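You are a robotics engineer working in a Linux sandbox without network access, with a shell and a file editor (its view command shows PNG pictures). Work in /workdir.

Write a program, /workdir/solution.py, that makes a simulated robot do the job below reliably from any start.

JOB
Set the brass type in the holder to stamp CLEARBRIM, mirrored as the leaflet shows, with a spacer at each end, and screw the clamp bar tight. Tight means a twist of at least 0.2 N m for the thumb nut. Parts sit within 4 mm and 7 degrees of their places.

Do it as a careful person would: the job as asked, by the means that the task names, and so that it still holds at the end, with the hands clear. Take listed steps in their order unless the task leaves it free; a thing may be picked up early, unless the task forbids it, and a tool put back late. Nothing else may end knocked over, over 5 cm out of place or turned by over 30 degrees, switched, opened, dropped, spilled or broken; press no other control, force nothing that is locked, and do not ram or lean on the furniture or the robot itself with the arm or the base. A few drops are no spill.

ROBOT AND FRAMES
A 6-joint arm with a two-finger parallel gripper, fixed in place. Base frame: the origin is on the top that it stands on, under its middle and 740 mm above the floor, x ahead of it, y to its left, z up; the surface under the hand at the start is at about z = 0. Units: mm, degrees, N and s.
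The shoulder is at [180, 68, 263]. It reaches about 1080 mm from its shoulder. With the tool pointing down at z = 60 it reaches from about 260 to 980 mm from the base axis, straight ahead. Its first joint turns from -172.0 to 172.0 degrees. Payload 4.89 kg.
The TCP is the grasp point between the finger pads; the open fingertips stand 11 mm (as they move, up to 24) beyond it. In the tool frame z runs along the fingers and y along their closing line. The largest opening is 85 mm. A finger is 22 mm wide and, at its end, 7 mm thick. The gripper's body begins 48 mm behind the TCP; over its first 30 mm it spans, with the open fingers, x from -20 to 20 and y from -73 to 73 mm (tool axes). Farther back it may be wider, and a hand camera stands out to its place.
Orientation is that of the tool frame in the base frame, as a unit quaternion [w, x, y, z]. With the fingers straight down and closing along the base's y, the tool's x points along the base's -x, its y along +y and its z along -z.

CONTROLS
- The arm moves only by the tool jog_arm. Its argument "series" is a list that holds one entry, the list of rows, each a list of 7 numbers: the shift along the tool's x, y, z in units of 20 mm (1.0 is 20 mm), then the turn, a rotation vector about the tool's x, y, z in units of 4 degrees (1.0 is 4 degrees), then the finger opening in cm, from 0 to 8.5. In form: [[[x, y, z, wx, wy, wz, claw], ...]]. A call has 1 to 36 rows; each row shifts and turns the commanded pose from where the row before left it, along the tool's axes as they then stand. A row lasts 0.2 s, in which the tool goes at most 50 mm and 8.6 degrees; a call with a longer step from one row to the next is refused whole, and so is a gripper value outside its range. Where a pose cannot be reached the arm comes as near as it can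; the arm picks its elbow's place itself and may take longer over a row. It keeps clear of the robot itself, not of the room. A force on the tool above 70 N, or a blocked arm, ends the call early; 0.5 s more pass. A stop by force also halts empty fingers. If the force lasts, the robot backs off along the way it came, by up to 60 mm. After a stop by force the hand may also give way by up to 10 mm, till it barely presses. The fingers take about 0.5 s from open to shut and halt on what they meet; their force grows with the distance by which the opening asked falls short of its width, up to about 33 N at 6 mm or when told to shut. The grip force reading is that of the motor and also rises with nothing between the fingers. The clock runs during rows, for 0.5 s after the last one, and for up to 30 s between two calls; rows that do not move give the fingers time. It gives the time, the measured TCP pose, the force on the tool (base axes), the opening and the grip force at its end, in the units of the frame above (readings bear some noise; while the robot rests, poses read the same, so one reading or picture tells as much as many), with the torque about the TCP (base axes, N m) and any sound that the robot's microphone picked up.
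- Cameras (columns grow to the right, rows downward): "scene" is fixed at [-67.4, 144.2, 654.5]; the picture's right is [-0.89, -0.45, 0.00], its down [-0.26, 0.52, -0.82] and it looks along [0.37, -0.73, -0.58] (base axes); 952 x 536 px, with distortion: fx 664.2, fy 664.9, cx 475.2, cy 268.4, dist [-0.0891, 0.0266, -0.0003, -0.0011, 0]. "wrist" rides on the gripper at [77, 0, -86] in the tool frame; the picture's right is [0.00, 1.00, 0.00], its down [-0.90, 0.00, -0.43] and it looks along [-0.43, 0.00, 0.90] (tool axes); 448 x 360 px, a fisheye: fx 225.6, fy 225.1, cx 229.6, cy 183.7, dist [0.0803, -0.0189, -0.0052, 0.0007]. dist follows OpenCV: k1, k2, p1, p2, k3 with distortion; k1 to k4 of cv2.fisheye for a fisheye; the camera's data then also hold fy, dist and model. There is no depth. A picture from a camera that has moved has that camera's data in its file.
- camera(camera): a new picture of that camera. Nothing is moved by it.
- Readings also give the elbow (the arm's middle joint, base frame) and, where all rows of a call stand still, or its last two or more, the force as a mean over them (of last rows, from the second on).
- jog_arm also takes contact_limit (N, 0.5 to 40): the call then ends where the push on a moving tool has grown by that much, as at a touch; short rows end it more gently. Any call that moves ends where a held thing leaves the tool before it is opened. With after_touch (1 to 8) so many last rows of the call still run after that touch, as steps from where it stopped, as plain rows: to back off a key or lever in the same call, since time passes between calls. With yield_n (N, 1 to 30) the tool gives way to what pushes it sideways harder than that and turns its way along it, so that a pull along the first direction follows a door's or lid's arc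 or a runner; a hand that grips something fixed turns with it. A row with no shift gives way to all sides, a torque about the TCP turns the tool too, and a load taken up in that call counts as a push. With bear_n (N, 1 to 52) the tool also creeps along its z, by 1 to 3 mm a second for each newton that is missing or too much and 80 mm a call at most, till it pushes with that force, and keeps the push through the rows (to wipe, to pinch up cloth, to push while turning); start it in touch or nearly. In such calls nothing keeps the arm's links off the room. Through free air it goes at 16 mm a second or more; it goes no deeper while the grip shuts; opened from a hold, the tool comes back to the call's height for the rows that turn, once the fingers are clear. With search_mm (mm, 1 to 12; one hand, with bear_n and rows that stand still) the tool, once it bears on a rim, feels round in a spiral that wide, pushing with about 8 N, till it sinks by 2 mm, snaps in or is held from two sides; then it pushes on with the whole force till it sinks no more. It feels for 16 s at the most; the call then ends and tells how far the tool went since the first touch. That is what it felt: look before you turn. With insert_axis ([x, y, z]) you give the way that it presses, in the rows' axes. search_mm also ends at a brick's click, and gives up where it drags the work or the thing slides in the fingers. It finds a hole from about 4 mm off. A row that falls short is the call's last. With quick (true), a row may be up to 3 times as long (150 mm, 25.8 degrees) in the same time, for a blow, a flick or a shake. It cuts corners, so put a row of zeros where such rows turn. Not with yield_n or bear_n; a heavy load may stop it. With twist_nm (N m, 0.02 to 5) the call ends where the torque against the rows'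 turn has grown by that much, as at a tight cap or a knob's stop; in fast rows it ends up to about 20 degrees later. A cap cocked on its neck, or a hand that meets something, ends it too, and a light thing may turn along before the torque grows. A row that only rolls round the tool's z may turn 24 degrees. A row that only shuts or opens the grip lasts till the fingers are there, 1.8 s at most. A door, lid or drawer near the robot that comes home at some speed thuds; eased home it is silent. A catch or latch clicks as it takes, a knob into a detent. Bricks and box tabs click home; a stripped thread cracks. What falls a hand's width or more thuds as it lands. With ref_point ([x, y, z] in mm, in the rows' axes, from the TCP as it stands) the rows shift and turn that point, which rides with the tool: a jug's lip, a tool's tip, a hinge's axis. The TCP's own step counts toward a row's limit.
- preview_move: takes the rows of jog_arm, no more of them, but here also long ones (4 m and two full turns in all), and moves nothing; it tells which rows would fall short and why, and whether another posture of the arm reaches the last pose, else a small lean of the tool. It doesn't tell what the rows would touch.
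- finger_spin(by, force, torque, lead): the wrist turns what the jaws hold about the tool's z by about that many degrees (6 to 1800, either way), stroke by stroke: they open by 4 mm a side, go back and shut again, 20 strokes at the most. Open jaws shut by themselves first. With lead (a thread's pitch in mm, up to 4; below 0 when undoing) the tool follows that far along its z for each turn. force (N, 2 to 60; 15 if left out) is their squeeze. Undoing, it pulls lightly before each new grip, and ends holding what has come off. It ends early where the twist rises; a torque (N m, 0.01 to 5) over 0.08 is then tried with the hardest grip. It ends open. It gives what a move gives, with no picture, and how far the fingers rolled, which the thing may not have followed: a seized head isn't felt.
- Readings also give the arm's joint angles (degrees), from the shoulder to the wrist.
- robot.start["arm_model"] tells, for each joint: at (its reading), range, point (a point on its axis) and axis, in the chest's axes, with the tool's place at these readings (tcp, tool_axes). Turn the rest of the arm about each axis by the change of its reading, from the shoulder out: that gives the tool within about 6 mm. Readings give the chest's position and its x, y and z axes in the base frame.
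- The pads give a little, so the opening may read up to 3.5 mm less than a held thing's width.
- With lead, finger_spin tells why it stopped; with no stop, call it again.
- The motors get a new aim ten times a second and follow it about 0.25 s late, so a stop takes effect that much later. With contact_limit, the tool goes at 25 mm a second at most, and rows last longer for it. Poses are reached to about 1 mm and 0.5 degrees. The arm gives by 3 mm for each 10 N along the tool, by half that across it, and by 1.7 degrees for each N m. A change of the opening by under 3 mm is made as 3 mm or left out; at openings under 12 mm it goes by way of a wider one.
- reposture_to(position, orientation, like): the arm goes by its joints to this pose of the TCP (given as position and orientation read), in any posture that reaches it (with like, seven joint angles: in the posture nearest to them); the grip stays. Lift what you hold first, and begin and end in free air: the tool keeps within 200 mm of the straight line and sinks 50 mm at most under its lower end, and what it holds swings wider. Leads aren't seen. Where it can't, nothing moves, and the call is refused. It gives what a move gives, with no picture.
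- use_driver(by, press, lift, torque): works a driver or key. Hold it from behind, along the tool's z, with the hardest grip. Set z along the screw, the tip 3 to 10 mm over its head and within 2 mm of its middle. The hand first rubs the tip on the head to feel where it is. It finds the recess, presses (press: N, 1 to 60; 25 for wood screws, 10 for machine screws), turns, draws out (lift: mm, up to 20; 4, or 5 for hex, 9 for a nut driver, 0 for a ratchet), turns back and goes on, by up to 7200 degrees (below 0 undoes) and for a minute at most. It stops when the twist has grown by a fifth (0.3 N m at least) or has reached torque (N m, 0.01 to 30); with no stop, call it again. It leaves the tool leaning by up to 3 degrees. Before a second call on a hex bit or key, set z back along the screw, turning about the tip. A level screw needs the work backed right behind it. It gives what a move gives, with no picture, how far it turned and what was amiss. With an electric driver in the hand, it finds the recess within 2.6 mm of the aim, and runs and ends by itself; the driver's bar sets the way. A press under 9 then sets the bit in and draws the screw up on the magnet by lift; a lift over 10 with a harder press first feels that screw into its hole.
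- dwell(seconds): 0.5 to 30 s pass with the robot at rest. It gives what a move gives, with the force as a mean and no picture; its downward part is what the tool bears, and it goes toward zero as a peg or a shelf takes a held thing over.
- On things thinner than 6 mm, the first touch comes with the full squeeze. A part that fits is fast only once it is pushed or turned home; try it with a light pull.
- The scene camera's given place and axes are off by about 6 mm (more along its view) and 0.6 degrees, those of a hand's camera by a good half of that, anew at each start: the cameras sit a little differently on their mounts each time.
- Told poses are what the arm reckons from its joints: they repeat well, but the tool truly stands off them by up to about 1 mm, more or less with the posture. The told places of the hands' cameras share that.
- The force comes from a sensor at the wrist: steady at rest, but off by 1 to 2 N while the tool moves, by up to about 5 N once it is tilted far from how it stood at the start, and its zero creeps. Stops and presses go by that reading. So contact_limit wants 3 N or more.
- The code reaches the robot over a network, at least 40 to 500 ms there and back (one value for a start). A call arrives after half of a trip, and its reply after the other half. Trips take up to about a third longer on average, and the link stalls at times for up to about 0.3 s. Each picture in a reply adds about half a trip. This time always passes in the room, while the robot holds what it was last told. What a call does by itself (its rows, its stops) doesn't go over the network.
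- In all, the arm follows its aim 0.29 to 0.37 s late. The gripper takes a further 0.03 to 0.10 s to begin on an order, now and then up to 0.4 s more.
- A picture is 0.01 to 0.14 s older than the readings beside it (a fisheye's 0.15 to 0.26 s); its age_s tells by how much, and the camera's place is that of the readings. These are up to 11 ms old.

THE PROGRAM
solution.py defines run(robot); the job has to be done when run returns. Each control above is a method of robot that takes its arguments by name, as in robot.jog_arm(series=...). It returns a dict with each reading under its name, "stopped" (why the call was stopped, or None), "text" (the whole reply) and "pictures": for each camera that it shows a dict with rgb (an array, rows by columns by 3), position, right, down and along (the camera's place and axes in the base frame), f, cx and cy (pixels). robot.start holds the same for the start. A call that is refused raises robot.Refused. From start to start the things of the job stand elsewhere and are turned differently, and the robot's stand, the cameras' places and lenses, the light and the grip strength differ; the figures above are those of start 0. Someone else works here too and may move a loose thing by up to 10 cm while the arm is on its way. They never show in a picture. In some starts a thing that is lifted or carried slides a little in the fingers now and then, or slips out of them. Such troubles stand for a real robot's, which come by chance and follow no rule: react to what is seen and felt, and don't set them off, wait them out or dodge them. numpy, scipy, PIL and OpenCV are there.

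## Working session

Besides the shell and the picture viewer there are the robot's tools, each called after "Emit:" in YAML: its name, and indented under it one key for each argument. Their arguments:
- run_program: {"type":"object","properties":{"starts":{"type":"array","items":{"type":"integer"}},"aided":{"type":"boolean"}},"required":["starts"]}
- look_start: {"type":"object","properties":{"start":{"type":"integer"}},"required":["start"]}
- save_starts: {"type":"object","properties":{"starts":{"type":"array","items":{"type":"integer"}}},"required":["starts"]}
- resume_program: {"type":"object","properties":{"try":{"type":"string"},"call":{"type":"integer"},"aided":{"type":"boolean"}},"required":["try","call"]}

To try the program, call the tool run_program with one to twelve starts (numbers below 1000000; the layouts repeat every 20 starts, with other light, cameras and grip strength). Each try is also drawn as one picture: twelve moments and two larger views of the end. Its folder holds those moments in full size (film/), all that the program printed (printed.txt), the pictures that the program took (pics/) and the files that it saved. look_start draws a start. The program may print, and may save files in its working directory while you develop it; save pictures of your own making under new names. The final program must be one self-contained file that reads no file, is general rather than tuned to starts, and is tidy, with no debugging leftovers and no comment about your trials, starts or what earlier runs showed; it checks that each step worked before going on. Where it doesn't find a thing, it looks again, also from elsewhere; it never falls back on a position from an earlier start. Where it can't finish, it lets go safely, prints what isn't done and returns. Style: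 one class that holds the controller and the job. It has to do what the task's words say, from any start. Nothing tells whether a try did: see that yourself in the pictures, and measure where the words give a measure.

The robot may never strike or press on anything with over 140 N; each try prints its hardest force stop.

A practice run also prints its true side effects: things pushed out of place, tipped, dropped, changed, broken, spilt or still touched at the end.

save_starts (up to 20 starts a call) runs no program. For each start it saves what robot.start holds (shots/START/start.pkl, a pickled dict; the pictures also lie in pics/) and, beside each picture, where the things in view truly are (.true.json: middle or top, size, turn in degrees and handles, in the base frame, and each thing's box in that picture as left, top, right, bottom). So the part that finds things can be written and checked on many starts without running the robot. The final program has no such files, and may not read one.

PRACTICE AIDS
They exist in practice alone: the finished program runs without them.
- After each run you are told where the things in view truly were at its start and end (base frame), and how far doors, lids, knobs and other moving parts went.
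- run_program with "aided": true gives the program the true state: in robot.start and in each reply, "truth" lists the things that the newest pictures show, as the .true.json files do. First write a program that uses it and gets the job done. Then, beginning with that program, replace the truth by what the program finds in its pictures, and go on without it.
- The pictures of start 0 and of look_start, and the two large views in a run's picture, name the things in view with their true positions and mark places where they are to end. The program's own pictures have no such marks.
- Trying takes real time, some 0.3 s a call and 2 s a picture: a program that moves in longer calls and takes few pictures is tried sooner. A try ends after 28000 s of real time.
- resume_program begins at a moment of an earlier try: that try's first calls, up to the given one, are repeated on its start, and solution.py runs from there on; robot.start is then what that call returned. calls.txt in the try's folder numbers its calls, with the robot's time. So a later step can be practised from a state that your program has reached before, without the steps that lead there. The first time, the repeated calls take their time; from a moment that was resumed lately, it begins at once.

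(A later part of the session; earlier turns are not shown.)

```bash
cd /workdir/dev; cat p2_scan.py p2b_body.py
```

```text
# ---------------------------------------------------------------- small parts

def ink(letter, points, blur):
    """How far each point of the type's face belongs to the raised letter, from 0 to 1."""
    distance = np.full(points.shape[:-1], np.inf)
    for stroke in STROKES[letter]:
        for i, (start, end) in enumerate(zip(stroke, stroke[1:])):
            length = math.dist(start, end)
            heading = math.degrees(math.atan2(end[1] - start[1], end[0] - start[0]))
            along, aside, _ = np.moveaxis(to_local(np.array([*start, 0, heading]), points), -1, 0)
            piece = np.hypot(along - np.clip(along, 0, length), aside) - 1.6
            piece = np.maximum(piece, -along) if i == 0 else piece
            piece = np.maximum(piece, along - length) if i == len(stroke) - 2 else piece
            distance = np.minimum(distance, piece)
    return 1 / (1 + np.exp(distance / blur))


def standard(values):
    return unit(values - values.mean())


def fit_letter(views, letter, pose, z_play=0.01):
    """Moves the pose onto the letter in the views; also gives the correlation with it."""
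    face = grid(TYPE_WIDTH[letter] / 2 - 1.3, 9.2, 0.65, 23).reshape(-1, 3)
    pose = np.array(pose, float)
    samples = []
    for view in views:
        seen = face[in_sight(view, to_base(pose, face))]
        if len(seen) < 0.6 * len(face):
            return pose, 0.0
        blur = 0.55 * np.linalg.norm(view.origin - pose[:3]) / view.focal[0]
        samples.append((view, view.rgb.mean(2, dtype=float), seen, standard(ink(letter, seen, blur))))

    def errors(step):
        misses = []
        for view, grey, seen, wanted in samples:
            pixels = project(view, to_base(pose + step, seen))
            misses.append(standard(map_coordinates(grey, pixels.T[::-1], order=1, mode="nearest")) - wanted)
        return np.concatenate([*misses, [0.08 * step[2] / z_play]])

    result = least_squares(errors, np.zeros(4), x_scale=[1, 1, 1, 5], max_nfev=25, xtol=1e-3, ftol=1e-4)
    return pose + result.x, 1 - np.sum(result.fun[:-1] ** 2) / (2 * len(views))


def fit_thing(views, kind, pose, z_play=0.01):
    if kind in STROKES:
        return fit_letter(views, kind, pose, z_play)
    return fit_outline(views, OUTLINE[kind], pose, z_play=z_play)


def peaks_of(score, least, spacing):
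    return [tuple(at) for at in np.argwhere((score >= maximum_filter(score, spacing)) & (score > least))]


def disc_mean(image, radius):
    disc = np.linalg.norm(grid(radius, radius, SCAN_STEP), axis=-1) <= radius
    return cv2.filter2D(image, -1, disc / disc.sum())


@functools.cache
def letter_kernel(letter, yaw):
    face = grid(10, 10, SCAN_STEP) @ spin(yaw)
    disc = np.linalg.norm(face, axis=-1) <= 10
    shape = np.where(abs(face[..., 0]) < TYPE_WIDTH[letter] / 2 - 1, ink(letter, face, 0.6), 0.35)
    return standard((shape - shape[disc].mean()) * disc).astype(np.float32)


def letter_guesses(light, red, blue):
    """Places in a picture from above that look like a brass letter: (row, column), letter, yaw."""
    image, letters = np.exp(0.5 * light), list(TYPE_WIDTH)
    spread = np.sqrt(np.maximum(disc_mean(image ** 2, 10) - disc_mean(image, 10) ** 2, 0) + 0.004)
    gain = (disc_mean(red - blue, 12) > 0.08) * (disc_mean(red, 8) > 0.15) / spread * SCAN_STEP / math.sqrt(100 * math.pi)
    scores, yaws = np.zeros((2, len(letters), *image.shape))
    for (k, letter), yaw in itertools.product(enumerate(letters), range(0, 360, 12)):
        match = cv2.filter2D(image, -1, letter_kernel(letter, yaw)) * gain
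        yaws[k][match > scores[k]] = yaw
        scores[k] = np.maximum(scores[k], match)
    for row, column in peaks_of(scores.max(0), 0.55, 9):
        top, left = max(row - 3, 0), max(column - 3, 0)
        near = scores[:, top:row + 4, left:column + 4]
        for k in np.argsort(-near.max((1, 2)))[:4]:
            at = tuple(np.unravel_index(near[k].argmax(), near[k].shape) + np.array([top, left]))
            yield at, letters[k], yaws[k][at]


def nut_guesses(light, red, blue):
    """Places where a dark grey disc of a nut's size lies."""
    dark = np.clip(np.minimum(red, blue) / 0.18, 0, 1) * np.clip(0.6 - light, 0, 1)
    contrast = disc_mean(dark, 11) + 1.8 * disc_mean(dark, 16) - 2.8 * disc_mean(dark, 20)
    return [(at, "nut", 0.0) for at in peaks_of(contrast, 0.3, 17)]


def spacer_guesses(light, red, blue, kind="spacer"):
    """Places where a plain grey rectangle of a spacer's size has an edge on all four sides."""
    slopes = [np.gradient(cv2.GaussianBlur(image, None, 0.7)) for image in (light, 2 * red)]
    patch, halves = grid(14, 14, SCAN_STEP), np.divide(SIZE[kind][:2], 2)
    score, best_yaw = np.zeros_like(light), np.zeros_like(light)
    for yaw in range(0, 180, 10):
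        local, sides = patch @ spin(yaw), []
        for axis, half in enumerate(halves):
            dx, dy, _ = spin(yaw)[:, axis]
            slope = np.minimum(np.hypot(*(dx * by_column + dy * by_row for by_row, by_column in slopes)), 0.15)
            for side in (-half, half):
                kernel = np.exp(-(local[..., axis] - side) ** 2) * (abs(local[..., 1 - axis]) < halves[1 - axis] - 1.5)
                sides.append(cv2.filter2D(slope, -1, kernel / kernel.sum()))
        match = np.min(sides, 0) + np.mean(sides, 0)
        best_yaw[match > score] = yaw
        score = np.maximum(score, match)
    plain = disc_mean(light ** 2, 5) - disc_mean(light, 5) ** 2 < 0.01
    score *= plain & (disc_mean(np.minimum(red, blue), 5) > 0.1) & (disc_mean(light, 5) > -0.3)
    return [(at, kind, best_yaw[at]) for at in peaks_of(score, 0.1, 7)]


def upright_guesses(*shades):
    return [*letter_guesses(*shades), *nut_guesses(*shades), *spacer_guesses(*shades)]


def tipped_spacer_guesses(*shades):
    return [guess for kind in LYING if kind.startswith("spacer") for guess in spacer_guesses(*shades, kind)]


def supports(holder, place):
    """The heights at which a part may stand at this place."""
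    local = to_local(holder, place)
    heights = [] if within(local, PLATE_HALF[0] + 3, -PLATE_HALF[1] - 3, PLATE_HALF[1] + 3) else [0.0]
    if within(local, SLOT_END, SLOT_FRONT, SLOT_BACK):
        heights += [SLOT_FLOOR]
    elif within(local, PLATE_HALF[0], -PLATE_HALF[1], PLATE_HALF[1]):
        heights += [PLATE_TOP]
    if within(local, 150, STUD_Y - 13, WALL_BACK):
        heights += [WALL_TOP]
    return heights


def is_brass(view, letter, pose):
    """Whether a type at this pose would have a brass rim, a bright letter and no bench showing in its face."""
    face = grid(TYPE_WIDTH[letter] / 2 - 2.5, 8, 1, 23)
    light, red, _ = tones(view, to_base(pose, face))
    _, rim_red, rim_blue = tones(view, to_base(pose, np.array(rectangle(TYPE_WIDTH[letter] / 2, 10.5, 21, 10, 10))[:, :3]))
    bright = light[ink(letter, face, 0.3) > 0.8].mean() > -0.2
    return bright and np.percentile(red, 15) > 0.1 and np.mean(rim_red - rim_blue) > 0.15


def looks_like(view, kind, pose, score):
    """Whether a fit is good and lies on something of that kind's colour."""
    if kind in STROKES:
        return score > (0.94 if kind == "L" else 0.88) and is_brass(view, kind, pose)
    light, red, blue = tones(view, to_base(pose, np.array(circle(0, 0, SIZE[kind][2], 8 if kind == "nut" else 5.5, 24))[:, :3]))
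    grey = red.mean() > 0.1 and blue.mean() > 0.1 and light.std() < 0.12
    return grey and (score > 0.55 and light.mean() < 0.1 if kind == "nut" else score > 0.75 and light.mean() > -0.2)


def scan(view, holder, guesses):
    """The small parts that a wrist picture shows lying level."""
    height = view.origin[2] - 22
    frame = np.array([*view.origin[:2], 22, yaw_of(view.tool)])
    points = to_base(frame, grid(0.62 * height, height, SCAN_STEP) - [0.2 * height, 0, 0])
    inner = cv2.erode(in_sight(view, points).astype(np.uint8), np.ones((11, 11)), borderValue=0) > 0
    found, things = [], []
    for at, kind, yaw in guesses(*tones(view, points)):
        for foot in (0.0, PLATE_TOP, SLOT_FLOOR, WALL_TOP):
            top = view.origin + (points[at] - view.origin) * (view.origin[2] - holder[2] - foot - SIZE[kind][2]) / height
            if inner[at] and foot in supports(holder, top) and to_local(holder, top)[1] < 240:
                guess = np.array([*top[:2], holder[2] + foot, frame[3] + yaw])
                if kind in STROKES and not is_brass(view, kind, guess):
                    continue
                guess = align([view], OUTLINE[kind], guess, 7) if kind == "nut" else guess
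                pose, score = fit_thing([view], kind, guess)
                if looks_like(view, kind, pose, score) and math.dist(pose[:2], guess[:2]) < 3:
                    rank = score + (kind in STROKES) - 0.001 * foot * (foot != SLOT_FLOOR)
                    found.append((rank, points[at], Record(kind=kind, pose=pose, score=score)))
    found.sort(key=lambda entry: -entry[0])
    while found:
        _, place, thing = found[0]
        things.append(thing)
        found = [entry for entry in found if math.dist(entry[1], place) > 11]
    return things


def is_bench(view, points):
    _, red, blue = tones(view, points)
    return np.maximum(red, blue) < 0.1


def card_front(view, holder):
    """For each 5 mm along the holder, how far behind it the view shows the foot of a standing card."""
    local = grid(500, 110, 5) + [0, 180, 0]
    points = to_base(holder, local)
    covered = (~is_bench(view, points) & in_sight(view, points)).astype(np.uint8)
    covered = cv2.morphologyEx(covered, cv2.MORPH_OPEN, np.ones((9, 15)), borderValue=0)
    return np.where(covered, local[..., 1] - 5, 300).min(0)


@functools.cache
def hand_points(span, gap):
    """Points in the hand and in the way of its fingers as they close on a span, from the tip in the tool's axes."""
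    behind, half_x = (0, 6, 38, 55, 75, 90, 100, 200), (11.5, 11.5, 14, 20, 20, 20, 42, 55)
    inner, outer = (span / 2 - 1.5,) * 3 + (0,) * 5, (gap / 2 + 6.7, gap / 2 + 14.5, gap / 2 + 26, 52, 68, 68, 45, 50)
    points = list(itertools.product((60, 80, 97), (-22, -11, 0, 11, 22), (-98,)))
    for z in (0, 6, 14, 22, 30, 38, 46, 55, 65, 75, *range(90, 201, 10)):
        x, near, far = (np.interp(z, behind, profile) for profile in (half_x, inner, outer))
        y = np.linspace(near, far, 6)
        points += itertools.product(np.linspace(-x, x, 7), [*y, *-y], [-z])
    return np.array(points)


# ---------------------------------------------------------------- tumbled things
# A "body" is a thing in any attitude: its kind, its middle, and its own axes (z is its top).

@functools.cache
def shape_of(kind):
    """Points on a thing's corners and edges, about its middle."""
    x, y, z = np.divide(SIZE[kind], 2)
    if kind == "nut":
        return np.array([row[:3] for radius, at in ((x, z), (x, COLLAR - z), (7.5, -z)) for row in circle(0, 0, at, radius, 16)])
    layers = [(x, y, -z), (x, y, z - RELIEF), (x - 2.5, y - 2.5, z)] if kind in STROKES else [(x, y, -z), (x, y, z)]
    return np.array([[i * x, j * y, z] for x, y, z in layers for i in (-1, 0, 1) for j in (-1, 0, 1) if i or j])


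def body_of(thing):
    kind, attitude = LYING.get(thing.kind, (thing.kind, [0, 0, 0]))
    return Record(kind=kind, middle=thing.pose[:3] + SIZE[thing.kind][2] / 2 * UP, axes=spin(thing.pose[3]) @ turn(attitude))


def rolls_left(kind, face):
    """How many quarter turns stand a thing up when this direction of its own points up."""
    return round(1 - (face[2] if kind in STROKES or kind == "nut" else abs(face[2])))


def corners_of(body):
    return body.middle + shape_of(body.kind) @ body.axes.T


def hovering(body, tops):
    """How far a body is from resting on what is under it, up to 3 mm."""
    inner = 0.97 * corners_of(body) + 0.03 * body.middle
    return min(abs(np.min(inner[:, 2] - tops(inner)) - 0.3), 3)


def cast(origin, points, height):
    """Where the points appear on a level plane, seen from origin."""
    return (origin + (points - origin) * (origin[..., 2:] - height) / (origin[..., 2:] - points[..., 2:]))[..., :2]


def fill_hull(shape, cells):
    mask = np.zeros(shape, np.uint8)
    cv2.fillConvexPoly(mask, cv2.convexHull(np.rint(cells * 8).astype(np.int32)), 1, shift=3)
    return mask > 0


def disc(radius):
    return (np.linalg.norm(grid(radius, radius, 1), axis=-1) <= radius).astype(np.uint8)


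def grown(mask, radius):
    return cv2.dilate(mask.astype(np.uint8), disc(radius)) > 0


def stains(view, kind, middle, half, step, solids):
    """Maps the view round middle: what has the kind's colour and is no known solid, and what could hide such a thing."""
    points = grid(half, half, step) + middle
    light, red, blue = tones(view, points)
    if kind == "nut":
        around = cv2.morphologyEx(light.astype(np.float32), cv2.MORPH_CLOSE, disc(18 / step))
        coloured = (light < around - 0.45) & (light < -0.45)
    else:
        glare = colours_at(view, project(view, points))[..., 0] > 245
        coloured = blue - red > 0.35 if kind == "bar" else red - blue > np.where(glare, 0.1, 0.28)
    hidden = ~in_sight(view, points)
    coloured &= ~hidden
    pale = (red > 0.17) & ~hidden & (kind in STROKES)
    for solid_kind, corners in solids:
        shade = fill_hull(hidden.shape, (cast(view.origin, corners, middle[2]) - points[0, 0, :2]) / step)
        hidden |= shade & (corners[:, 2].max() > middle[2] - 4) & (solid_kind != "plate")
        shade = grown(shade, 1.8 / step)
        pale &= ~shade
        if kind == solid_kind or kind in STROKES and solid_kind in STROKES:
            coloured, hidden = coloured & ~shade, hidden | shade
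    coloured |= pale & grown(coloured, 12 / step)
    joined = cv2.morphologyEx(coloured.astype(np.uint8), cv2.MORPH_CLOSE, disc(2 / step))
    count, labels = cv2.connectedComponents(cv2.morphologyEx(joined, cv2.MORPH_OPEN, disc(2.2 / step)))
    return Record(points=points, hidden=hidden, blobs=[labels == label for label in range(1, count)])


def silhouette(view, kind, middle, solids):
    """How far the thing near middle reaches in each direction in this view, and a map of how far a point is outside it."""
    length = max(SIZE[kind])
    step = 0.6 + length / 600
    marks = stains(view, kind, middle, 0.6 * length + 40, step, solids)
    near = np.linalg.norm(marks.points - middle, axis=-1) < 0.4 * length + 10
    blob = max(marks.blobs, key=lambda blob: np.sum(blob & near), default=~near)
    if np.sum(blob & near) * step ** 2 < 80:
        return None
    possible = fill_hull(blob.shape, np.argwhere(blob)[:, ::-1]) | marks.hidden
    return Record(view=view, origin=view.origin, corner=marks.points[0, 0, :2], step=step, hidden=marks.hidden,
                  centre=marks.points[blob].mean(0), reach=(marks.points[blob][:, :2] @ COMPASS.T).max(0),
                  outside=step * cv2.distanceTransform((~possible).astype(np.uint8), cv2.DIST_L2, 5))


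def lettering(body, sights, height):
    """Near 1 where the body's top shows its letter in these sights, below 0 where it shows plain brass.

    Seen at a slant, the letter cannot be read, but it still makes the face uneven.
    """
    face = grid(SIZE[body.kind][0] / 2 - 2.5, 8, 1).reshape(-1, 3)
    uneven = np.eye(len(face)) - (face + UP) @ np.linalg.pinv(face + UP)
    letters = np.array([unit(ink(body.kind, side * face, 0.7) @ uneven) for side in (1, -1)])
    points = body.middle + (face + grid(3, 3, 1, 10.5).reshape(-1, 1, 3)) @ body.axes.T
    centred, votes, weights = len(points) // 2, 0.0, 0.1
    for sight in sights:
        facing = unit(sight.origin - body.middle) @ body.axes[:, 2]
        cells = np.rint((cast(sight.origin, points[centred], height) - sight.corner) / sight.step).astype(int)
        shown = 1 - sight.hidden[tuple(np.clip(cells, 0, len(sight.hidden) - 1).T[::-1])].mean()
        if facing > 0.25 and shown > 0.6:
            light = np.log(colours_at(sight.view, project(sight.view, points)).mean(-1) + 8) @ uneven
            legible = np.max(light @ letters.T / np.sqrt(np.sum(light ** 2 + 0.01, 1, keepdims=True)))
            vote = np.clip((legible - 0.5) / 0.25, -1, 1) if facing > 0.62 else np.clip(light[centred].std() / 0.1 - 1, -0.7, 0.7)
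            votes += (facing - 0.25) * vote
            weights += facing - 0.25
    return votes / weights


def fit_level(views, kind, middle, tops):
    """The spacer or nut near middle if it lies level on any of its faces."""
    names = [kind] + [name for name in LYING if LYING[name][0] == kind]
    turns, fits = range(0, 180, 6) if kind == "spacer" else [0], []
    for name, foot in itertools.product(names, np.unique(tops(middle + grid(8, 8, 4)).round(1))):
        pose = align(views[:4], OUTLINE[name], [*middle[:2], foot, 0], 9, turns)
        pose, score = fit_outline(views, OUTLINE[name], pose, z_play=0.3)
        fits.append((score, body_of(Record(kind=name, pose=pose))))
    score, body = max(fits, key=lambda fit: fit[0])
    return body if score > 0.55 else None


def fit_body(views, kind, middle, solids, tops):
    """The type or bar near middle whose silhouettes match the views best; of two that touch, one."""
    sights = [sight for sight in (silhouette(view, kind, middle, solids) for view in views) if sight]
    if len(sights) < 2:
        return None
    origins, reaches, outside = (np.array([getattr(sight, name) for sight in sights]) for name in ("origin", "reach", "outside"))
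    rays = np.array([sight.centre for sight in sights]) - origins
    across = np.eye(3) - rays[:, :, None] * rays[:, None] / np.sum(rays ** 2, 1)[:, None, None]
    centre = np.linalg.solve(across.sum(0), np.einsum("nij,nj->i", across, origins))
    layers = np.repeat(np.arange(len(sights)), len(shape_of(kind)))

    def body_at(values, axes):
        return Record(kind=kind, middle=values[:3], axes=turn(values[3:]) @ axes)

    def errors(values, axes):
        flat = cast(origins[:, None], corners_of(body_at(values, axes)), middle[2])
        columns, rows = ((flat - sights[0].corner) / sights[0].step).reshape(-1, 2).T
        short = np.maximum(reaches - (flat @ COMPASS.T).max(1), 0).ravel()
        return np.concatenate([short, map_coordinates(outside, [layers, rows, columns], order=1, mode="nearest"), 0.1 * values[3:5]])

    lengths = (reaches + np.roll(reaches, len(COMPASS) // 2, 1)).mean(0)
    excess = np.append(COMPASS[lengths.argmax()], 0) * (lengths.max() - max(SIZE[kind]) - 12)
    starts = [centre - excess / 2, centre + excess / 2] if lengths.max() > max(SIZE[kind]) + 20 else [centre]
    fits = []
    for start, attitude, yaw in itertools.product(starts, ([0, 0, 0], [180, 0, 0], [90, 0, 0], [0, 90, 0]), range(0, 360, 30)):
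        axes = spin(yaw) @ turn(attitude)
        result = least_squares(errors, [*start, 0, 0, 0], args=(axes,), loss="cauchy", x_scale="jac", max_nfev=20)
        body = body_at(result.x, axes)
        cost = math.log(result.cost) + 0.05 * hovering(body, tops)
        cost -= lettering(body, sights, middle[2]) if kind in STROKES else 0
        fits.append((cost, body, result.fun))
    _, body, misses = min(fits, key=lambda fit: fit[0])
    return body if np.mean(misses[:reaches.size] < 1.5) > 0.35 and misses[reaches.size:].mean() < 0.9 else None


def fit_nut(views, middle, tops):
    """The nut near middle whose silhouettes stand out darkest against the views."""
    step, contrasts = 0.5, []
    points = grid(60, 60, step) + middle
    for view in views:
        light, red, blue = tones(view, points)
        image = cv2.GaussianBlur(light - 1.5 * np.clip(np.minimum(red, blue), 0, 0.25), None, 1.5)
        by_row, by_column = np.gradient(image, step)
        slope = (np.dstack([by_column, by_row]) @ COMPASS.T) * in_sight(view, points)[..., None]
        contrasts.append(slope / (abs(slope) + 0.08))

    def best_of(centre, span, attitudes):
        shifts = np.array(list(itertools.product(np.linspace(-span, span, 13), repeat=3)))
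        for axes in attitudes:
            corners, score = centre + shape_of("nut") @ axes.T, 0.0
            for view, contrast in zip(views, contrasts):
                rim = corners[(cast(view.origin, corners, middle[2]) @ COMPASS.T).argmax(0)]
                cells = np.rint((cast(view.origin, rim + shifts[:, None], middle[2]) - points[0, 0, :2]) / step).astype(int)
                columns, rows = np.moveaxis(np.clip(cells, 0, len(points) - 1), -1, 0)
                score = score + contrast[rows, columns, np.arange(len(COMPASS))].mean(1) / len(views)
            yield score.max(), Record(kind="nut", middle=centre + shifts[score.argmax()], axes=axes)

    leans = [spin(yaw) @ turn([0, lean, 0]) for lean in range(0, 181, 30) for yaw in range(0, 360, 20 if lean % 180 else 360)]
    nudges = [turn([x, y, 0]) for x, y in itertools.product((-12, -6, 0, 6, 12), repeat=2)]
    fits = []
    for _, rough in sorted(best_of(middle, 13, leans), key=lambda fit: -fit[0])[:8]:
        score, body = max(best_of(rough.middle, 3, [rough.axes @ nudge for nudge in nudges]), key=lambda fit: fit[0])
        fits.append((score - 0.02 * hovering(body, tops), body))
    score, body = max(fits, key=lambda fit: fit[0])
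    return body if score > 0.48 else None
```

```bash
cd /workdir/dev; cat p3_arm.py; cat wrap.py x_chaos.py
```

```text
class Typesetter:
    """Drives the arm and does the job."""

    def __init__(self, robot):
        self.robot = robot
        self.accept(robot.start)
        self.aim, self.aim_axes, self.gap = self.tip, self.axes, min(robot.start["finger_gap"], 85.0)
        model = robot.start["arm_model"]
        self.hub = np.array(robot.start["chest position"]) + model["point"][0]
        self.arm_offset = float(np.dot(np.subtract(model["tcp"], model["point"][0]), model["axis"][1]))
        self.lens_axes = self.axes.T @ read_picture(robot.start["pictures"]["wrist"]).axes
        self.lens_at, self.lens_bias, self.mount = LENS_AT, np.zeros(3), np.zeros(6)
        self.holder = None
        self.cards = np.full(201, 300.0)
        self.things, self.places = [], []
        self.held = self.lost = None
        self.blocked = []

    # ------------------------------------------------------------ motion

    def accept(self, reply):
        w, x, y, z = reply["orientation"]
        self.reply = reply
        self.axes = Rotation.from_quat([x, y, z, w]).as_matrix()
        self.tip = np.array(reply["position"], float) + TIP * self.axes[:, 2]
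        return reply

    def heading(self, tip):
        """Direction of the arm's plane for this tip."""
        x, y = tip[:2] - self.hub[:2]
        return math.degrees(math.atan2(y, x) - math.asin(self.arm_offset / max(math.hypot(x, y), 200)))

    def wrist_angle(self, tip, yaw):
        return wrap(self.heading(tip) - yaw + 180)

    def overturn(self, tip, yaw):
        """What has to be added to this yaw to bring it within the wrist's range."""
        wrist = self.wrist_angle(tip, yaw)
        return wrist - np.clip(wrist, -WRIST_RANGE, WRIST_RANGE)

    def hand_axes(self, tip, yaw, lean=0.0):
        """Axes nearest to this yaw that the wrist allows, with the wrist leaning towards the middle of the bench."""
        axes = pointing_down(yaw + self.overturn(tip, yaw))
        if not lean:
            return axes
        about = np.cross(UP, to_base(self.holder, [0, -150, 0]) - tip)
        return turn(lean * about / (np.linalg.norm(about) + 1e-6)) @ axes

    def rows(self, start, end, stride, sweep=8.0):
        """Rows along a straight line between two (tip, axes); the hand turns the way that the wrist allows."""
        (origin, first), (tip, axes) = start, end
        swing = wrap(self.heading(tip) - self.heading(origin))
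        swing -= self.wrist_angle(tip, yaw_of(axes)) - self.wrist_angle(origin, yaw_of(first))
        tilt = turn_between(first, spin(-swing) @ axes)
        count = math.ceil(max(np.linalg.norm(tip - origin) / stride, (abs(swing) + np.linalg.norm(tilt)) / sweep, 1))
        frames = [spin(swing * i / count) @ first @ turn(tilt * i / count) for i in range(count + 1)]
        places = [origin + (tip - origin) * i / count - TIP * frames[i][:, 2] for i in range(count + 1)]
        return [[*((places[i + 1] - places[i]) @ frames[i] / 20).tolist(),
                 *(turn_between(frames[i], frames[i + 1]) / 4).tolist(), self.gap / 10] for i in range(count)]

    def headroom(self, tip, axes, span, gap, without=None):
        """How far the hand and the wrist's housings are above what stands under them."""
        wrist = tip - WRIST_BACK * axes[:, 2]
        across = spin(self.heading(wrist))[:, 1]
        link = wrist + WRIST_LINK * unit(np.cross(across, axes[:, 2]))
        housings = np.array([wrist, link, link - 1.3 * WRIST_LINK * across])[:, None] + WRIST_RADIUS * (grid(1, 1, 1).reshape(-1, 3) - UP)
        points = np.vstack([tip + hand_points(span, gap) @ axes.T, *housings])
        return np.min(points[:, 2] - self.tops(points, without))

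    def move(self, tip, axes=None, stride=40.0, touch=None):
        """Moves the tip; with touch, only till it meets that force. Tells whether it was stopped."""
        tip, axes = np.array(tip, float), self.aim_axes if axes is None else axes
        rows = self.rows((self.aim, self.aim_axes), (tip, axes), stride)
        options = {} if touch is None else {"contact_limit": touch}
        for first in range(0, len(rows), 36):
            stopped = self.accept(self.robot.jog_arm(series=[rows[first:first + 36]], **options))["stopped"]
            if stopped or "short by" in self.reply["text"]:
                break
        far = np.linalg.norm(tip - self.aim) > 30
        trust = 1.0 if stopped or np.linalg.norm(self.tip - tip) > 3 else 0.4 if far else 0.0
        self.aim = tip + trust * (self.tip - tip)
        self.aim_axes = axes @ turn(trust * turn_between(axes, self.axes))
        if self.held and (self.reply["finger_gap"] < 8 or "left the tool" in (stopped or "")):
            raise RuntimeError(f"the {self.held.kind} slipped in the fingers")
        return bool(stopped)

    def ahead(self, step):
        """The aim shifted along the holder's axes."""
        return self.aim + spin(self.holder[3]) @ step

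    def feel(self, tip):
        """Creeps towards a tip and tells whether something is in the way; a stop counts when it comes twice at one place."""
        for _ in range(6):
            before = self.tip
            if not self.move(tip, stride=0.5, touch=3):
                return False
            if math.dist(before, self.tip) < 0.8:
                break
        return True

    def lower_to(self, height):
        """Goes straight down; tells whether something is in the way."""
        tip = [*self.aim[:2], height]
        return self.move(tip, stride=3, touch=5) and self.feel(tip)

    def open_to(self, gap):
        self.gap = float(gap)
        self.move(self.aim)
        return self.reply["finger_gap"]

    def route(self, tip, axes, level):
        """Stops that lead up, across and down. The hand swings round neither near the cards nor while it leans far over."""
        level = max(level, tip[2])
        leaving, arriving = [([*self.aim[:2], level], self.aim_axes)], [([*tip[:2], level], axes)]
        far = np.linalg.norm(turn_between(self.aim_axes, axes)) > 20 or math.dist(self.aim[:2], tip[:2]) > 100
        for way in (leaving, arriving) if far and self.holder is not None else ():
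            end, facing = way[0]
            x, y, _ = to_local(self.holder, end)
            inward = [*to_base(self.holder, [np.clip(x, -210, 210), min(y, 30), 0])[:2], level]
            leaning = facing[2, 0] > 0.6
            if y > 60 or leaning and math.dist(end, inward) > 1:
                way.append((inward, facing))
            if leaning:
                way.append((inward, pointing_down(yaw_of(facing), 30)))
        stops = leaving[int(self.aim[2] > level - 4):] + arriving[::-1] + [(tip, axes)] * int(level - tip[2] > 0.5)
        return [(np.array(stop, float), facing) for stop, facing in stops]

    def reaches(self, tip, axes, level=HOVER):
        poses = [(self.aim, self.aim_axes), *self.route(tip, axes, level)]
        rows = [row for start, end in zip(poses, poses[1:]) for row in self.rows(start, end, 80, 25)]
        return "would fall short" not in self.robot.preview_move(series=[rows[:36]])

    def travel(self, tip, axes, stride=40.0, level=HOVER):
        for stop, facing in self.route(tip, axes, level):
            if self.move(stop, facing, stride):
                raise RuntimeError("the arm met something on its way")

    def touch_down(self, height, play=2.5):
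        """Lowers the tip till it meets what should stop it at this height; gives how much higher that was."""
        early = self.aim[2] > height + 3.5 and self.lower_to(height + 3)
        return self.tip[2] - height if early or self.feel([*self.aim[:2], height - play]) else -math.inf

    # ------------------------------------------------------------ looking

    def raw_look(self):
        view = read_picture(self.robot.camera(camera="wrist")["pictures"]["wrist"])
        return changed(view, gap=self.reply["finger_gap"], told_tip=self.tip, told_axes=self.axes)

    def calibrated(self, view, mount=None):
        origin, tool = view.origin - self.lens_bias, view.axes @ self.lens_axes.T
        view = changed(view, origin=origin, tool=tool, tip=origin + tool @ (TIP * UP - self.lens_at))
        return remounted(view, self.mount if mount is None else mount)

    def look(self):
        return self.calibrated(self.raw_look())

    def go_look(self, x, y, height, side):
        """Takes the camera over a place in the holder's frame, on the given side of the tip."""
        yaw = self.holder[3] + side
        tip = to_base(self.holder, [x, y, height]) - LENS_AT[0] * spin(yaw)[:, 0]
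        choices = [self.hand_axes(tip, yaw, lean) for lean in (0, 7, 14)]
        self.travel(tip, next((axes for axes in choices[:-1] if self.reaches(tip, axes)), choices[-1]))

    def find_holder(self):
        """Finds the holder roughly from afar and confirms it with the wrist camera."""
        high = max(self.aim[2], 300.0)
        self.move([*self.aim[:2], high])
        self.open_to(40)
        scene = read_picture(self.robot.start["pictures"]["scene"])
        middle = scene.origin - scene.axes[:, 2] * scene.origin[2] / scene.axes[2, 2]
        for swing in (0, 30, -30, 15):
            if swing:
                out = middle[:2] - self.hub[:2]
                aside = spin(swing) @ np.array([*out * 480 / np.linalg.norm(out), 0]) + [*self.hub[:2], high]
                self.travel(aside, pointing_down(self.heading(aside) + 180))
                scene = read_picture(self.robot.camera(camera="scene")["pictures"]["scene"])
            score, pose = max((search_holder(view, middle, 700, 4, range(0, 360, 4)) for view in (scene, self.look())),
                              key=lambda found: found[0])
            if score < 0.62:
                continue
            over = to_base(pose, [0, 20, high])
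            self.travel(over, self.hand_axes(over, pose[3] - 90))
            score, pose = search_holder(self.look(), pose, 260, 2, pose[3] + np.array([*range(-6, 7), *range(174, 187)]))
            if score > 0.7:
                self.holder = pose
                return
        raise RuntimeError("the holder was not found")

    def calibrate(self):
        """Finds the holder's exact pose together with how the wrist camera sits on its mount."""
        shots = []
        for station in ((0, -10, 130, -90), (-125, -25, HOVER, -90), (125, -25, HOVER, -90),
                        (125, 25, HOVER, 90), (-125, 25, HOVER, 90), (0, 10, 130, 90)):
            self.go_look(*station)
            shots.append(self.raw_look())
        self.fit_lens(shots)
        self.fit_mount(shots)
        self.open_to(14)
        over = to_base(self.holder, [0, -24, HOVER])
        self.travel(over, self.hand_axes(over, self.holder[3] + 90))
        higher = self.touch_down(self.holder[2] + PLATE_TOP, 4)
        self.move(over)
        self.open_to(40)
        self.holder[2] += higher if abs(higher) < 3 else 0
        if self.fit_mount(shots) < 0.6:
            raise RuntimeError("the holder's edges were not made out")
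        for shot in shots:
            self.notice(self.calibrated(shot))

    def fit_lens(self, shots):
        """The told camera place is the told hand's plus a fixed part and a bias in the base frame."""
        self.lens_axes = Rotation.from_matrix([shot.told_axes.T @ shot.axes for shot in shots]).mean().as_matrix()
        terms = [np.hstack([shot.axes @ self.lens_axes.T, np.eye(3)]) for shot in shots]
        offsets = [shot.origin - shot.told_tip + TIP * shot.told_axes[:, 2] - term[:, :3] @ LENS_AT
                   for shot, term in zip(shots, terms)]
        both = np.linalg.lstsq(np.vstack([*terms, 0.1 * np.eye(6)]), np.concatenate([*offsets, np.zeros(6)]))[0]
        self.lens_at, self.lens_bias = LENS_AT + both[:3], both[3:]

    def fit_mount(self, shots):
        outline = OUTLINE["holder"]
        poses = [align([self.calibrated(shot)], outline, self.holder, 16, (-1, 0, 1)) for shot in shots]
        for reach in (5, 5, 4, 2.5, 1.5):
            edges = [find_edges(self.calibrated(shot), outline, pose, reach) for shot, pose in zip(shots, poses)]

            def errors(values):
                pose = np.array([*values[:2], self.holder[2], values[2]])
                misses = [edge_errors(self.calibrated(shot, values[3:]), found, pose) for shot, found in zip(shots, edges)]
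                return np.concatenate([*misses, values[3:] * np.repeat([0.1, 1.0], 3)])

            result = least_squares(errors, [*self.holder[[0, 1, 3]], *self.mount], loss="cauchy", f_scale=0.25 * reach)
            self.holder[[0, 1, 3]], self.mount = result.x[:3], result.x[3:]
            poses = [self.holder] * len(shots)
        return agreement(result.fun[:-6], edges)

    # ------------------------------------------------------------ what lies where

    def card_at(self, x):
        return self.cards[np.clip(np.rint(np.asarray(x) / 5).astype(int) + 100, 0, 200)]

    def forget(self, thing):
        self.things = [other for other in self.things if other is not thing]

    def filled_at(self, point):
        return any(place.filled and place.kind != "bar" and math.dist(place.pose[:2], point[:2]) < 12 for place in self.places)

    def notice(self, view):
        """Takes what a view shows into the list of loose things."""
        self.cards = np.minimum(self.cards, card_front(view, self.holder))
        for thing in self.things:
            top = to_base(thing.pose, grid(3, 3, 3, SIZE[thing.kind][2] - 2))
            if thing.kind != "bar" and in_sight(view, top).all() and is_bench(view, top).mean() > 0.5:
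                self.forget(thing)
        for thing in scan(view, self.holder, upright_guesses):
            x, y, _ = to_local(self.holder, thing.pose[:3])
            if y < self.card_at(x) + 5 and not self.filled_at(thing.pose):
                self.things = [old for old in self.things if old.kind == "bar" or math.dist(old.pose[:2], thing.pose[:2]) > 11]
                self.things.append(changed(thing, view=view))

    def solids(self):
        """The kinds and corners of all that is known to stand here."""
        solids = [(thing.kind, corners_of(body_of(thing))) for thing in self.things + [p for p in self.places if p.filled]]
        blocks = [("plate", 0, 0, *PLATE_HALF, 0),
                  ("wall", 0, (SLOT_BACK + WALL_BACK) / 2, WALL_END, (WALL_BACK - SLOT_BACK) / 2, WALL_TOP)]
        for side in (-1, 1):
            blocks += [("wall", side * (SLOT_END + WALL_END) / 2, 9, (WALL_END - SLOT_END) / 2, 11, WALL_TOP),
                       ("nut", side * STUD_X, STUD_Y, 2.8, 2.8, STUD_TOP)]
        for kind, x, y, half_x, half_y, z in blocks:
            corners = itertools.product((x - half_x, x + half_x), (y - half_y, y + half_y), (PLATE_TOP, z))
            solids.append((kind, to_base(self.holder, list(corners))))
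        return solids

    def tops(self, points, without=None):
        """The height of what stands at the points."""
        local = to_local(self.holder, points)
        x, y = local[..., 0], local[..., 1]
        top = np.maximum.reduce([
            (PLATE_TOP + 0.7) * within(local, PLATE_HALF[0], -PLATE_HALF[1], PLATE_HALF[1]),
            SLOT_FLOOR * within(local, WALL_END, SLOT_FRONT, WALL_BACK),
            WALL_TOP * (within(local, WALL_END, SLOT_FRONT, WALL_BACK) & ~within(local, SLOT_END, SLOT_FRONT, SLOT_BACK)),
            STUD_TOP * (np.hypot(abs(x) - STUD_X, y - STUD_Y) < 4.5),
            (y - self.card_at(x)) / CARD_SLOPE]) + self.holder[2]
        for thing in self.things + [place for place in self.places if place.filled]:
            width, depth, height = SIZE[thing.kind]
            local = to_local(thing.pose, points)
            if thing is not without:
                inside = within(local, width / 2, -depth / 2, depth / 2)
                inside &= thing.kind != "nut" or np.hypot(local[..., 0], local[..., 1]) < width / 2
                top = np.where(inside, np.maximum(top, thing.pose[2] + height), top)
        return top


# ======== development wrapper ========
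def run(robot):
    import pickle, traceback, time as _t
    np.set_printoptions(suppress=True, precision=2, linewidth=200)
    logf = open('log.txt', 'w'); calls = []; views = []
    def log(*a): __import__('builtins').print(*a, file=logf, flush=True)
    def print_(*a): log('!!', *a); print_.real(*a)
    import builtins; print_.real = builtins.print; globals()['print'] = print_
    class Proxy:
        start = robot.start; Refused = robot.Refused
        def __getattr__(s, name):
            def call(**kw):
                if len(calls) > globals().get('MAXCALLS', 1500): raise TimeoutError('call budget')
                r = getattr(robot, name)(**kw); calls.append(name)
                if name == 'preview_move': log('   #%d preview' % len(calls), r['text'][:60])
                elif name != 'camera' and 'position' in r:
                    log('   #%d %s%s t=%.0f' % (len(calls), name, {k: v for k, v in kw.items() if k != 'series'} or '', r['time']), r['position'], 'F', r['ft_force'], 'Tz', r['torque'][2], 'gap', r['finger_gap'], (r['stopped'] or '')[:70],
                        {k: r[k] for k in r if k not in ('stopped', 'text', 'time', 'position', 'orientation', 'ft_force', 'torque', 'finger_gap', 'gripper_force', 'joint angles', 'elbow', 'chest position', 'chest axes', 'truth', 'pictures', 'mean force', "joints allow a turn about the tool's z of")} or '')
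                return r
            return call
    def short(v):
        if isinstance(v, Record) and hasattr(v, 'rgb'): return 'V'
        if isinstance(v, Record) and hasattr(v, 'middle'): return '<%s %s up %s>' % (v.kind, v.middle, v.axes[2])
        if isinstance(v, Record): return '<%s>' % ' '.join(short(getattr(v, k)) for k in ('kind', 'pose', 'middle', 'score', 'turned', 'tip', 'yaw', 'pitch', 'end', 'gap', 'hold', 'cost') if hasattr(v, k))
        if isinstance(v, (list, tuple)): return '[' + ' '.join(short(x) for x in v) + ']'
        if isinstance(v, np.ndarray): return str(v) if v.ndim == 1 else 'M'
        if isinstance(v, float): return '%.2f' % v
        return str(v)
    quiet = ('ahead accept heading wrist_angle lean_needed hand_axes rows reaches shift move open_to travel risen_axes calibrated look raw_look persist shows confirm overturn forget go_look card_at tops loose fills beside accept notice fit_lens route headroom filled_at solids rolls sits feel lower_to ' + globals().get('QUIET', '')).split()
    def trace(name, f):
        def g(self, *a, **k):
            log('>', name, short(a), k or '')
            r = f(self, *a, **k)
            log('<', name, short(r), short(self.held.hold) if name == 'grasp' else '')
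            return r
        return g
    for name, f in list(vars(Typesetter).items()):
        if callable(f) and not name.startswith('__') and name not in quiet and not isinstance(f, staticmethod): setattr(Typesetter, name, trace(name, f))
    raw = Typesetter.raw_look
    def raw_look(self):
        v = raw(self); views.append(dict(vars(v), rgb=v.rgb.astype(np.uint8), call=len(calls))); log('   #%d view %d' % (len(calls), len(views) - 1)); return v
    Typesetter.raw_look = raw_look
    if globals().get('RESUME'):
        job = Typesetter.__new__(Typesetter); vars(job).update(pickle.load(open(RESUME, 'rb'))); job.robot = Proxy(); ENTRY_ = 'work'
        job.let_go()
    else: job = Typesetter(Proxy())
    lg = Typesetter.let_go
    def let_go(self):
        pickle.dump({k: v for k, v in vars(self).items() if k != 'robot'}, open('state_%d.pkl' % len(calls), 'wb')); lg(self)
    Typesetter.let_go = let_go
    globals()['LOG'] = log
    try:
        getattr(job, globals().get('ENTRY', 'work'))()
    except Exception:
        log(traceback.format_exc()); print(traceback.format_exc()[-200:])
    log('holder', job.holder, 'mount', job.mount, 'bias', job.lens_bias, 'at', job.lens_at, 'cpu', _t.process_time())
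    pickle.dump(dict(views=views, truth=robot.start.get('truth'), state={k: getattr(job, k) for k in ('holder', 'mount', 'lens_bias', 'lens_at', 'lens_axes', 'cards')}), open('rec.pkl', 'wb'))

MISHAPS = 24
_check = Typesetter.check_hold
PLAN = None
def check_hold(self):
    global PLAN, RNG
    if PLAN is None:
        RNG = np.random.default_rng(int(abs(self.holder[0]) * 100))
        PLAN = {k: 1 for k in ['spacer', 'nut', *RNG.choice(list('CLEARBIM'), 3, replace=False)]}
        PLAN['bar'] = int(RNG.random() < 0.5)
    kind = self.held.kind
    if PLAN.get(kind) and (RNG.random() < 0.6 or kind in ('nut', 'bar')):
        PLAN[kind] -= 1
        big = kind == 'bar'
        self.move(self.aim + [0, 0, 14])
        self.move(self.ahead([RNG.uniform(-15, 15), RNG.uniform(-60, -5), 0]), self.aim_axes @ turn([0, RNG.uniform(-3, 3) if big else RNG.choice([-1, 1]) * RNG.uniform(18, 30), 0]))
        held, self.held = self.held, None
        self.open_to(45); self.open_to(0); self.held = held
        self.move(self.aim)
    _check(self)
Typesetter.check_hold = check_hold
```

```bash
cd /workdir/dev; cat p4_job.py | head -270
```

```text
    def loose(self, kind):
        return [thing for thing in self.things if thing.kind == kind]

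    def survey(self):
        self.open_to(40)
        for x, y, side in STATIONS:
            self.go_look(x, y, 130, side)
            self.notice(self.look())
        self.lose("bar", to_base(self.holder, [0, -100, 0]))

    def find(self, kind, near):
        """The nearest loose thing of this kind."""
        if not self.loose(kind):
            self.lose(kind, near)
            self.retrieve()
        return min(self.loose(kind), key=lambda thing: math.dist(thing.pose[:2], near[:2]))

    # ------------------------------------------------------------ lost and tumbled things

    def lose(self, kind, near, shift=False):
        """Notes that a thing has to be looked for; with shift, it is to be moved to a free spot however it stands."""
        self.lost = Record(kind=kind, near=np.array(near[:3]), shift=shift)
        self.things = [thing for thing in self.things if thing.kind != kind
                       or kind != "bar" and math.dist(thing.pose[:2], near[:2]) > 20]

    def retrieve(self):
        """Looks for the lost thing and handles it till it stands upright."""
        for _ in range(7):
            kind, near = self.lost.kind, self.lost.near
            body = self.hunt(kind, near)
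            if body is None:
                self.lost = None
                raise RuntimeError(f"the missing {kind} was not found")
            shift = self.lost.shift and math.dist(body.middle[:2], near[:2]) < 25
            known = any(math.dist(body_of(thing).middle, body.middle) < 4 for thing in self.loose(kind))
            if known and not shift and not rolls_left(kind, body.axes[2]) and abs(body.axes[2, 2]) > 0.99:
                self.lost = None
                return
            self.lose(kind, body.middle, shift)
            self.lift(body)
            self.put_aside()
        raise RuntimeError(f"the {kind} was not stood up")

    def hunt(self, kind, near):
        """Looks over the bench, nearest first, for a body of this kind that is not known yet."""
        x, y, _ = to_local(self.holder, near)
        others = STATIONS + [(x, y, -90) for x in (-200, 200) for y in (30, -110, -300)] + BACK_STATIONS
        if kind == "bar":
            others = [(x, y, -90) for x in (-130, 130) for y in (-220, -60)]
        stations = [(np.clip(x, -300, 300), np.clip(y - 30, -300, 20), -90)] + sorted(others, key=lambda at: math.dist(at[:2], (x, y)))
        tried = [thing.pose for thing in self.loose(kind)]
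        self.open_to(40)
        for x, y, side in stations:
            self.go_look(x, y, 280 if kind == "bar" else 130, side)
            for middle in sorted(self.candidates(self.look(), kind), key=lambda middle: math.dist(middle, near)):
                if all(math.dist(middle[:2], old[:2]) > 15 for old in tried):
                    tried.append(middle)
                    body = self.examine_bar(middle) if kind == "bar" else self.examine(kind, middle)
                    if body:
                        return body
        return None

    def candidates(self, view, kind):
        """The middles of all that may be a thing of this kind in the view, in any attitude."""
        if kind == "bar":
            score, pose = search_bar(view, self.holder)
            return [pose[:3] + 6 * UP] if score > 0.4 else []
        self.notice(view)
        middles = [body_of(thing).middle for thing in self.loose(kind)]
        if kind == "spacer":
            strays = [body_of(thing).middle for thing in scan(view, self.holder, tipped_spacer_guesses)]
        else:
            marks = stains(view, kind, [*(view.origin - 40 * view.tool[:, 0])[:2], 16], 200, 1.2, self.solids())
            strays = [marks.points[blob].mean(0) for blob in marks.blobs if 90 < blob.sum() < 1500]
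        for middle in strays:
            x, y, _ = to_local(self.holder, middle)
            if abs(x) < 480 and -380 < y < self.card_at(x) + 10 and not self.filled_at(middle):
                middles.append(middle)
        return middles

    def views_round(self, middle, height):
        """Slanting views of a place from up to eight sides."""
        views = []
        for side, aside in itertools.product((-90, -45, 0, 45, -135, 180, 135, 90), (105, -105)):
            yaw = self.holder[3] + side
            tip = to_base([*middle[:2], 0, yaw], [-67, aside, height])
            axes = self.hand_axes(tip, yaw)
            if len(views) < 8 and self.headroom(tip, axes, 40, 40) > 15 and self.reaches(tip, axes, height):
                self.travel(tip, axes, level=height)
                views.append(self.look())
        return views

    def examine(self, kind, middle):
        """The body of this kind that lies at a place, if any."""
        views = self.views_round(middle, 66)
        for view in views:
            self.notice(view)
        there = [thing for thing in self.things if thing.kind != "bar" and math.dist(thing.pose[:2], middle[:2]) < 12]
        if len(views) < 2 or any(thing.kind != kind and thing.kind in STROKES for thing in there):
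            return None
        everything, self.things = self.things, [thing for thing in self.things if all(thing is not other for other in there)]
        if kind in STROKES:
            fits = [fit_letter(views, kind, thing.pose, 1.0) for thing in there if thing.kind == kind]
            upright = [body_of(Record(kind=kind, pose=pose)) for pose, score in fits if score > 0.85]
            body = upright[0] if upright else fit_body(views, kind, middle, self.solids(), self.tops)
        else:
            body = fit_level(views, kind, middle, self.tops) or (fit_nut(views, middle, self.tops) if kind == "nut" else None)
        self.things = everything
        return body

    def examine_bar(self, middle):
        """The bar's body at a place, if it is there; flat on the bench it is listed as a loose thing too."""
        self.go_look(*to_local(self.holder, middle)[:2] - [0, 50], 150, -90)
        view = self.look()
        pose = align([view], OUTLINE["bar"], search_bar(view, self.holder)[1], 12, range(-3, 4))
        pose, score = fit_thing([view], "bar", pose)
        if score > 0.5 and self.tops(to_base(pose, grid(145, 10, 5))).max() < self.holder[2] + 1:
            self.things.append(Record(kind="bar", pose=pose, view=view))
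            return body_of(self.things[-1])
        return fit_body(self.views_round(middle, 110), "bar", middle + 14 * UP, self.solids(), self.tops)

    def rolls(self, body):
        """Ways to close on two upright sides of a body and pitch the hand till one of its faces is level."""
        spins = range(0, 180, 15) if body.kind == "nut" else [0]
        for spun, across, side in itertools.product(spins, range(3), (1, -1)):
            closing = side * (body.axes @ spin(spun))[:, across]
            if abs(closing[2]) > 0.6 or SIZE[body.kind][across] > 30 or spun and across:
                continue
            yaw = math.degrees(math.atan2(closing[0], -closing[1]))
            ahead, level, _ = pointing_down(yaw).T
            squared = Rotation.align_vectors(level, closing)[0].as_matrix() @ body.axes @ spin(spun)
            halves = np.minimum(np.divide(SIZE[body.kind], 2), 12 if body.kind != "nut" else [1, 1, 6.5] if across < 2 else 7)
            halves[across] = 0
            contact = body.middle + halves * np.array(list(itertools.product(np.linspace(-1, 1, 6), repeat=3))) @ squared.T
            for face, pitch in itertools.product([*np.eye(3), *-np.eye(3)], range(PITCH_RANGE[0], PITCH_RANGE[1] + 1, 15)):
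                end = pitch + math.degrees(math.atan2(squared @ face @ ahead, squared @ face @ UP))
                if not face[across] and PITCH_RANGE[0] - 12 < end < PITCH_RANGE[1] + 12:
                    yield Record(kind=body.kind, span=SIZE[body.kind][across], yaw=yaw, pitch=pitch, contact=contact,
                                 width=np.ptp(corners_of(body) @ level) if body.kind != "bar" else SIZE["bar"][across],
                                 end=np.clip(end, *PITCH_RANGE), height=abs(face) @ SIZE[body.kind],
                                 cost=10 * rolls_left(body.kind, face) + 8 * abs(closing[2]) + (abs(pitch) + abs(end)) / 60)

    def choose_roll(self, body):
        """The grip that is clear of all around, within reach, and lets the body be set down on its best face."""
        grips = []
        for roll in self.rolls(body):
            axes, hand = pointing_down(roll.yaw, roll.pitch), pointing_down(0, roll.end)
            options = []
            failed = [old.gap for old in self.blocked if math.dist(old.tip, body.middle) < 20 and abs(wrap(old.yaw - roll.yaw, 180)) < 30]
            for play, along in itertools.product((12, 6), range(-8, 9, 2)):
                gap = round(roll.width + play)
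                level = body.middle + along * spin(roll.yaw)[:, 0]
                room, lowest = self.headroom(level, axes, roll.span, gap), np.min(hand_points(roll.span, gap) @ hand[2])
                for rise in np.arange(max(1.2 - room, -9), 10, 1.5):
                    tip = level + rise * UP
                    hold = hand @ ((tip - body.middle) @ axes) + roll.height / 2 * UP
                    x, _, z = ((roll.contact - tip) @ axes).T
                    covered = np.mean((abs(x) < FINGER_HALF - 1) & (z < -1.5))
                    if hold[2] + lowest > 1 and covered > 0.25:
                        cost = roll.cost + 8 * failed.count(gap) + 8 * len(failed) - 6 * min(covered, 0.65) - 0.4 * min(room + rise, hold[2] + lowest, 3) - play / 6
                        options.append(changed(roll, cost=cost, tip=tip, axes=axes, gap=gap, hold=hold, hand=hand))
            grips += sorted(options, key=lambda grip: grip.cost)[:1]
        for grip in sorted(grips, key=lambda grip: grip.cost)[:40]:
            if self.reaches(grip.tip - 2 * UP, grip.axes, self.level_over(body)):
                return grip
        raise RuntimeError(f"the {body.kind} cannot be gripped where it lies")

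    @staticmethod
    def level_over(body):
        return max(corners_of(body)[:, 2].max() + 25, HOVER + 10)

    def lift(self, body):
        """Takes a body in any attitude into the hand."""
        grip, level = self.choose_roll(body), self.level_over(body)
        self.travel([*grip.tip[:2], level], grip.axes, level=level)
        self.open_to(grip.gap)
        self.blocked.append(grip)
        self.lower_to(grip.tip[2])
        if math.dist(self.tip, grip.tip) > 3.5:
            raise RuntimeError(f"the fingers did not get round the {body.kind}")
        grip.span = self.open_to(0)
        if grip.span < 9:
            raise RuntimeError(f"the fingers closed beside the {body.kind}")
        self.held, self.lost, self.blocked = grip, None, []
        self.move(self.aim + 6 * UP, stride=3)
        self.move([*self.aim[:2], level + 10 * (body.kind == "bar")], stride=15)

    def put_aside(self):
        """Sets the thing in the hand down on a free spot in front of the holder, to be looked at again there."""
        held = self.held
        around = to_base([0, 0, 0, self.holder[3]], grid(170, 40, 5) if held.kind == "bar" else grid(45, 45, 5))

        def drawback(spot):
            return 3000 * np.mean(self.tops(spot + around) > self.holder[2] + 1) + math.dist(spot[:2], self.aim[:2])

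        spots = sorted(to_base(self.holder, grid(160, 90, 30).reshape(-1, 3) - [0, 190, 0]), key=drawback)
        for spot, turned in itertools.product(spots[:30], (0, 180) if held.kind == "bar" else (135, -135, 165, -165, 105, -105)):
            pose = np.array([*spot, turned + (self.holder[3] if held.kind == "bar" else self.heading(spot) - yaw_of(held.hand))])
            tip, axes = to_base(pose, held.hold), spin(pose[3]) @ held.hand
            clear = self.headroom(tip + 3 * UP, axes, held.span, held.span + 6) > 2 and not self.overturn(tip, yaw_of(axes))
            if clear and self.reaches(tip, axes, tip[2] + CARRY):
                break
        self.touch_down(self.carry(pose, CARRY), 8)
        self.release()
        self.lose(held.kind, spot)

    # ------------------------------------------------------------ taking and putting down

    def choose_grip(self, thing, goal):
        """The best grip from above that is clear of all around, within reach, and suits the goal; None without one.

        A type goes in with the fingers' edge just short of its right side, where its neighbour will be.
        """
        kind, grips = thing.kind, []
        width, span, _ = SIZE[kind]
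        usual, highest = dict(bar=(7.0, 7.5), nut=(4.0, 5.0), spacer=(11.5, 13.0)).get(kind, (11.5, 16.0))
        shifts = dict(bar=(28, 40, 14, 0), nut=(0,)).get(kind, (width / 2 - FINGER_HALF - 1,))
        for (order, shift), turned, extra in itertools.product(enumerate(shifts), (0, 180), range(0, 360, SYMMETRY[kind])):
            pose = thing.pose + [0, 0, 0, extra]
            yaw = pose[3] + turned
            foot = to_base(pose, [-shift if kind == "bar" and turned else shift, 0, 0])
            if self.overturn(foot, yaw) or abs(self.wrist_angle(goal, goal[3] + turned)) > WRIST_RANGE - 6:
                continue
            rise = max(0.8 - self.headroom(foot, pointing_down(yaw), span, span + 7, thing), usual)
            swing = abs(self.wrist_angle(foot, yaw) - self.wrist_angle(self.aim, yaw_of(self.aim_axes)))
            if rise <= highest:
                grips.append(Record(kind=kind, pose=pose, turned=turned, tip=foot + rise * UP, axes=pointing_down(yaw),
                                    span=span, cost=0.5 * rise + 0.1 * order + swing / 100))
        for grip in sorted(grips, key=lambda grip: grip.cost)[:2]:
            if self.reaches(grip.tip - 2 * UP, grip.axes, max(HOVER, CARRY + grip.tip[2] - grip.pose[2]) + 3):
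                return grip
        return None

    def look_at(self, thing):
        """Looks from where the hand is, and forgets the thing unless it is seen again, be it dimly in the hand's shade."""
        view = self.look()
        self.notice(view)
        self.forget(thing)
        if not any(math.dist(other.pose[:2], thing.pose[:2]) < 11 for other in self.loose(thing.kind)):
            guess = thing.pose if thing.kind in STROKES else align([view], OUTLINE[thing.kind], thing.pose, 4)
            pose, score = fit_thing([view], thing.kind, guess)
            if score > (0.7 if thing.kind in STROKES else 0.55) and math.dist(pose[:2], thing.pose[:2]) < 5:
                self.things.append(Record(kind=thing.kind, pose=pose, view=view))

    def take(self, place):
        """Picks up a loose thing for this place, after moving it to a free spot if it has no fit grip where it stands."""
        near = place.pose
        for _ in range(10):
            thing = self.find(place.kind, near)
            near, grip = thing.pose, self.choose_grip(thing, place.pose)
            if grip is None:
                self.lose(thing.kind, thing.pose, shift=True)
                self.retrieve()
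                continue
            above = np.array([*grip.tip[:2], max(HOVER, thing.pose[2] + 40)])
            if thing.view.told_tip is self.tip and math.dist(self.tip, above) < 16:
                return self.grasp(thing, grip, above)
            self.open_to(40)
            self.travel(above, grip.axes)
            self.look_at(thing)
        raise RuntimeError(f"the {place.kind} was not picked up")

    def grasp(self, thing, grip, above):
        self.gap = grip.span + 7
        self.move(above, grip.axes)
        self.lose(thing.kind, thing.pose, shift=True)
        if self.lower_to(grip.tip[2]) or math.dist(self.tip, grip.tip) > 2:
            raise RuntimeError(f"the fingers did not get round the {thing.kind}")
        if abs(self.open_to(0) - grip.span) > (2.8 if thing.kind == "nut" else 1.2):
```

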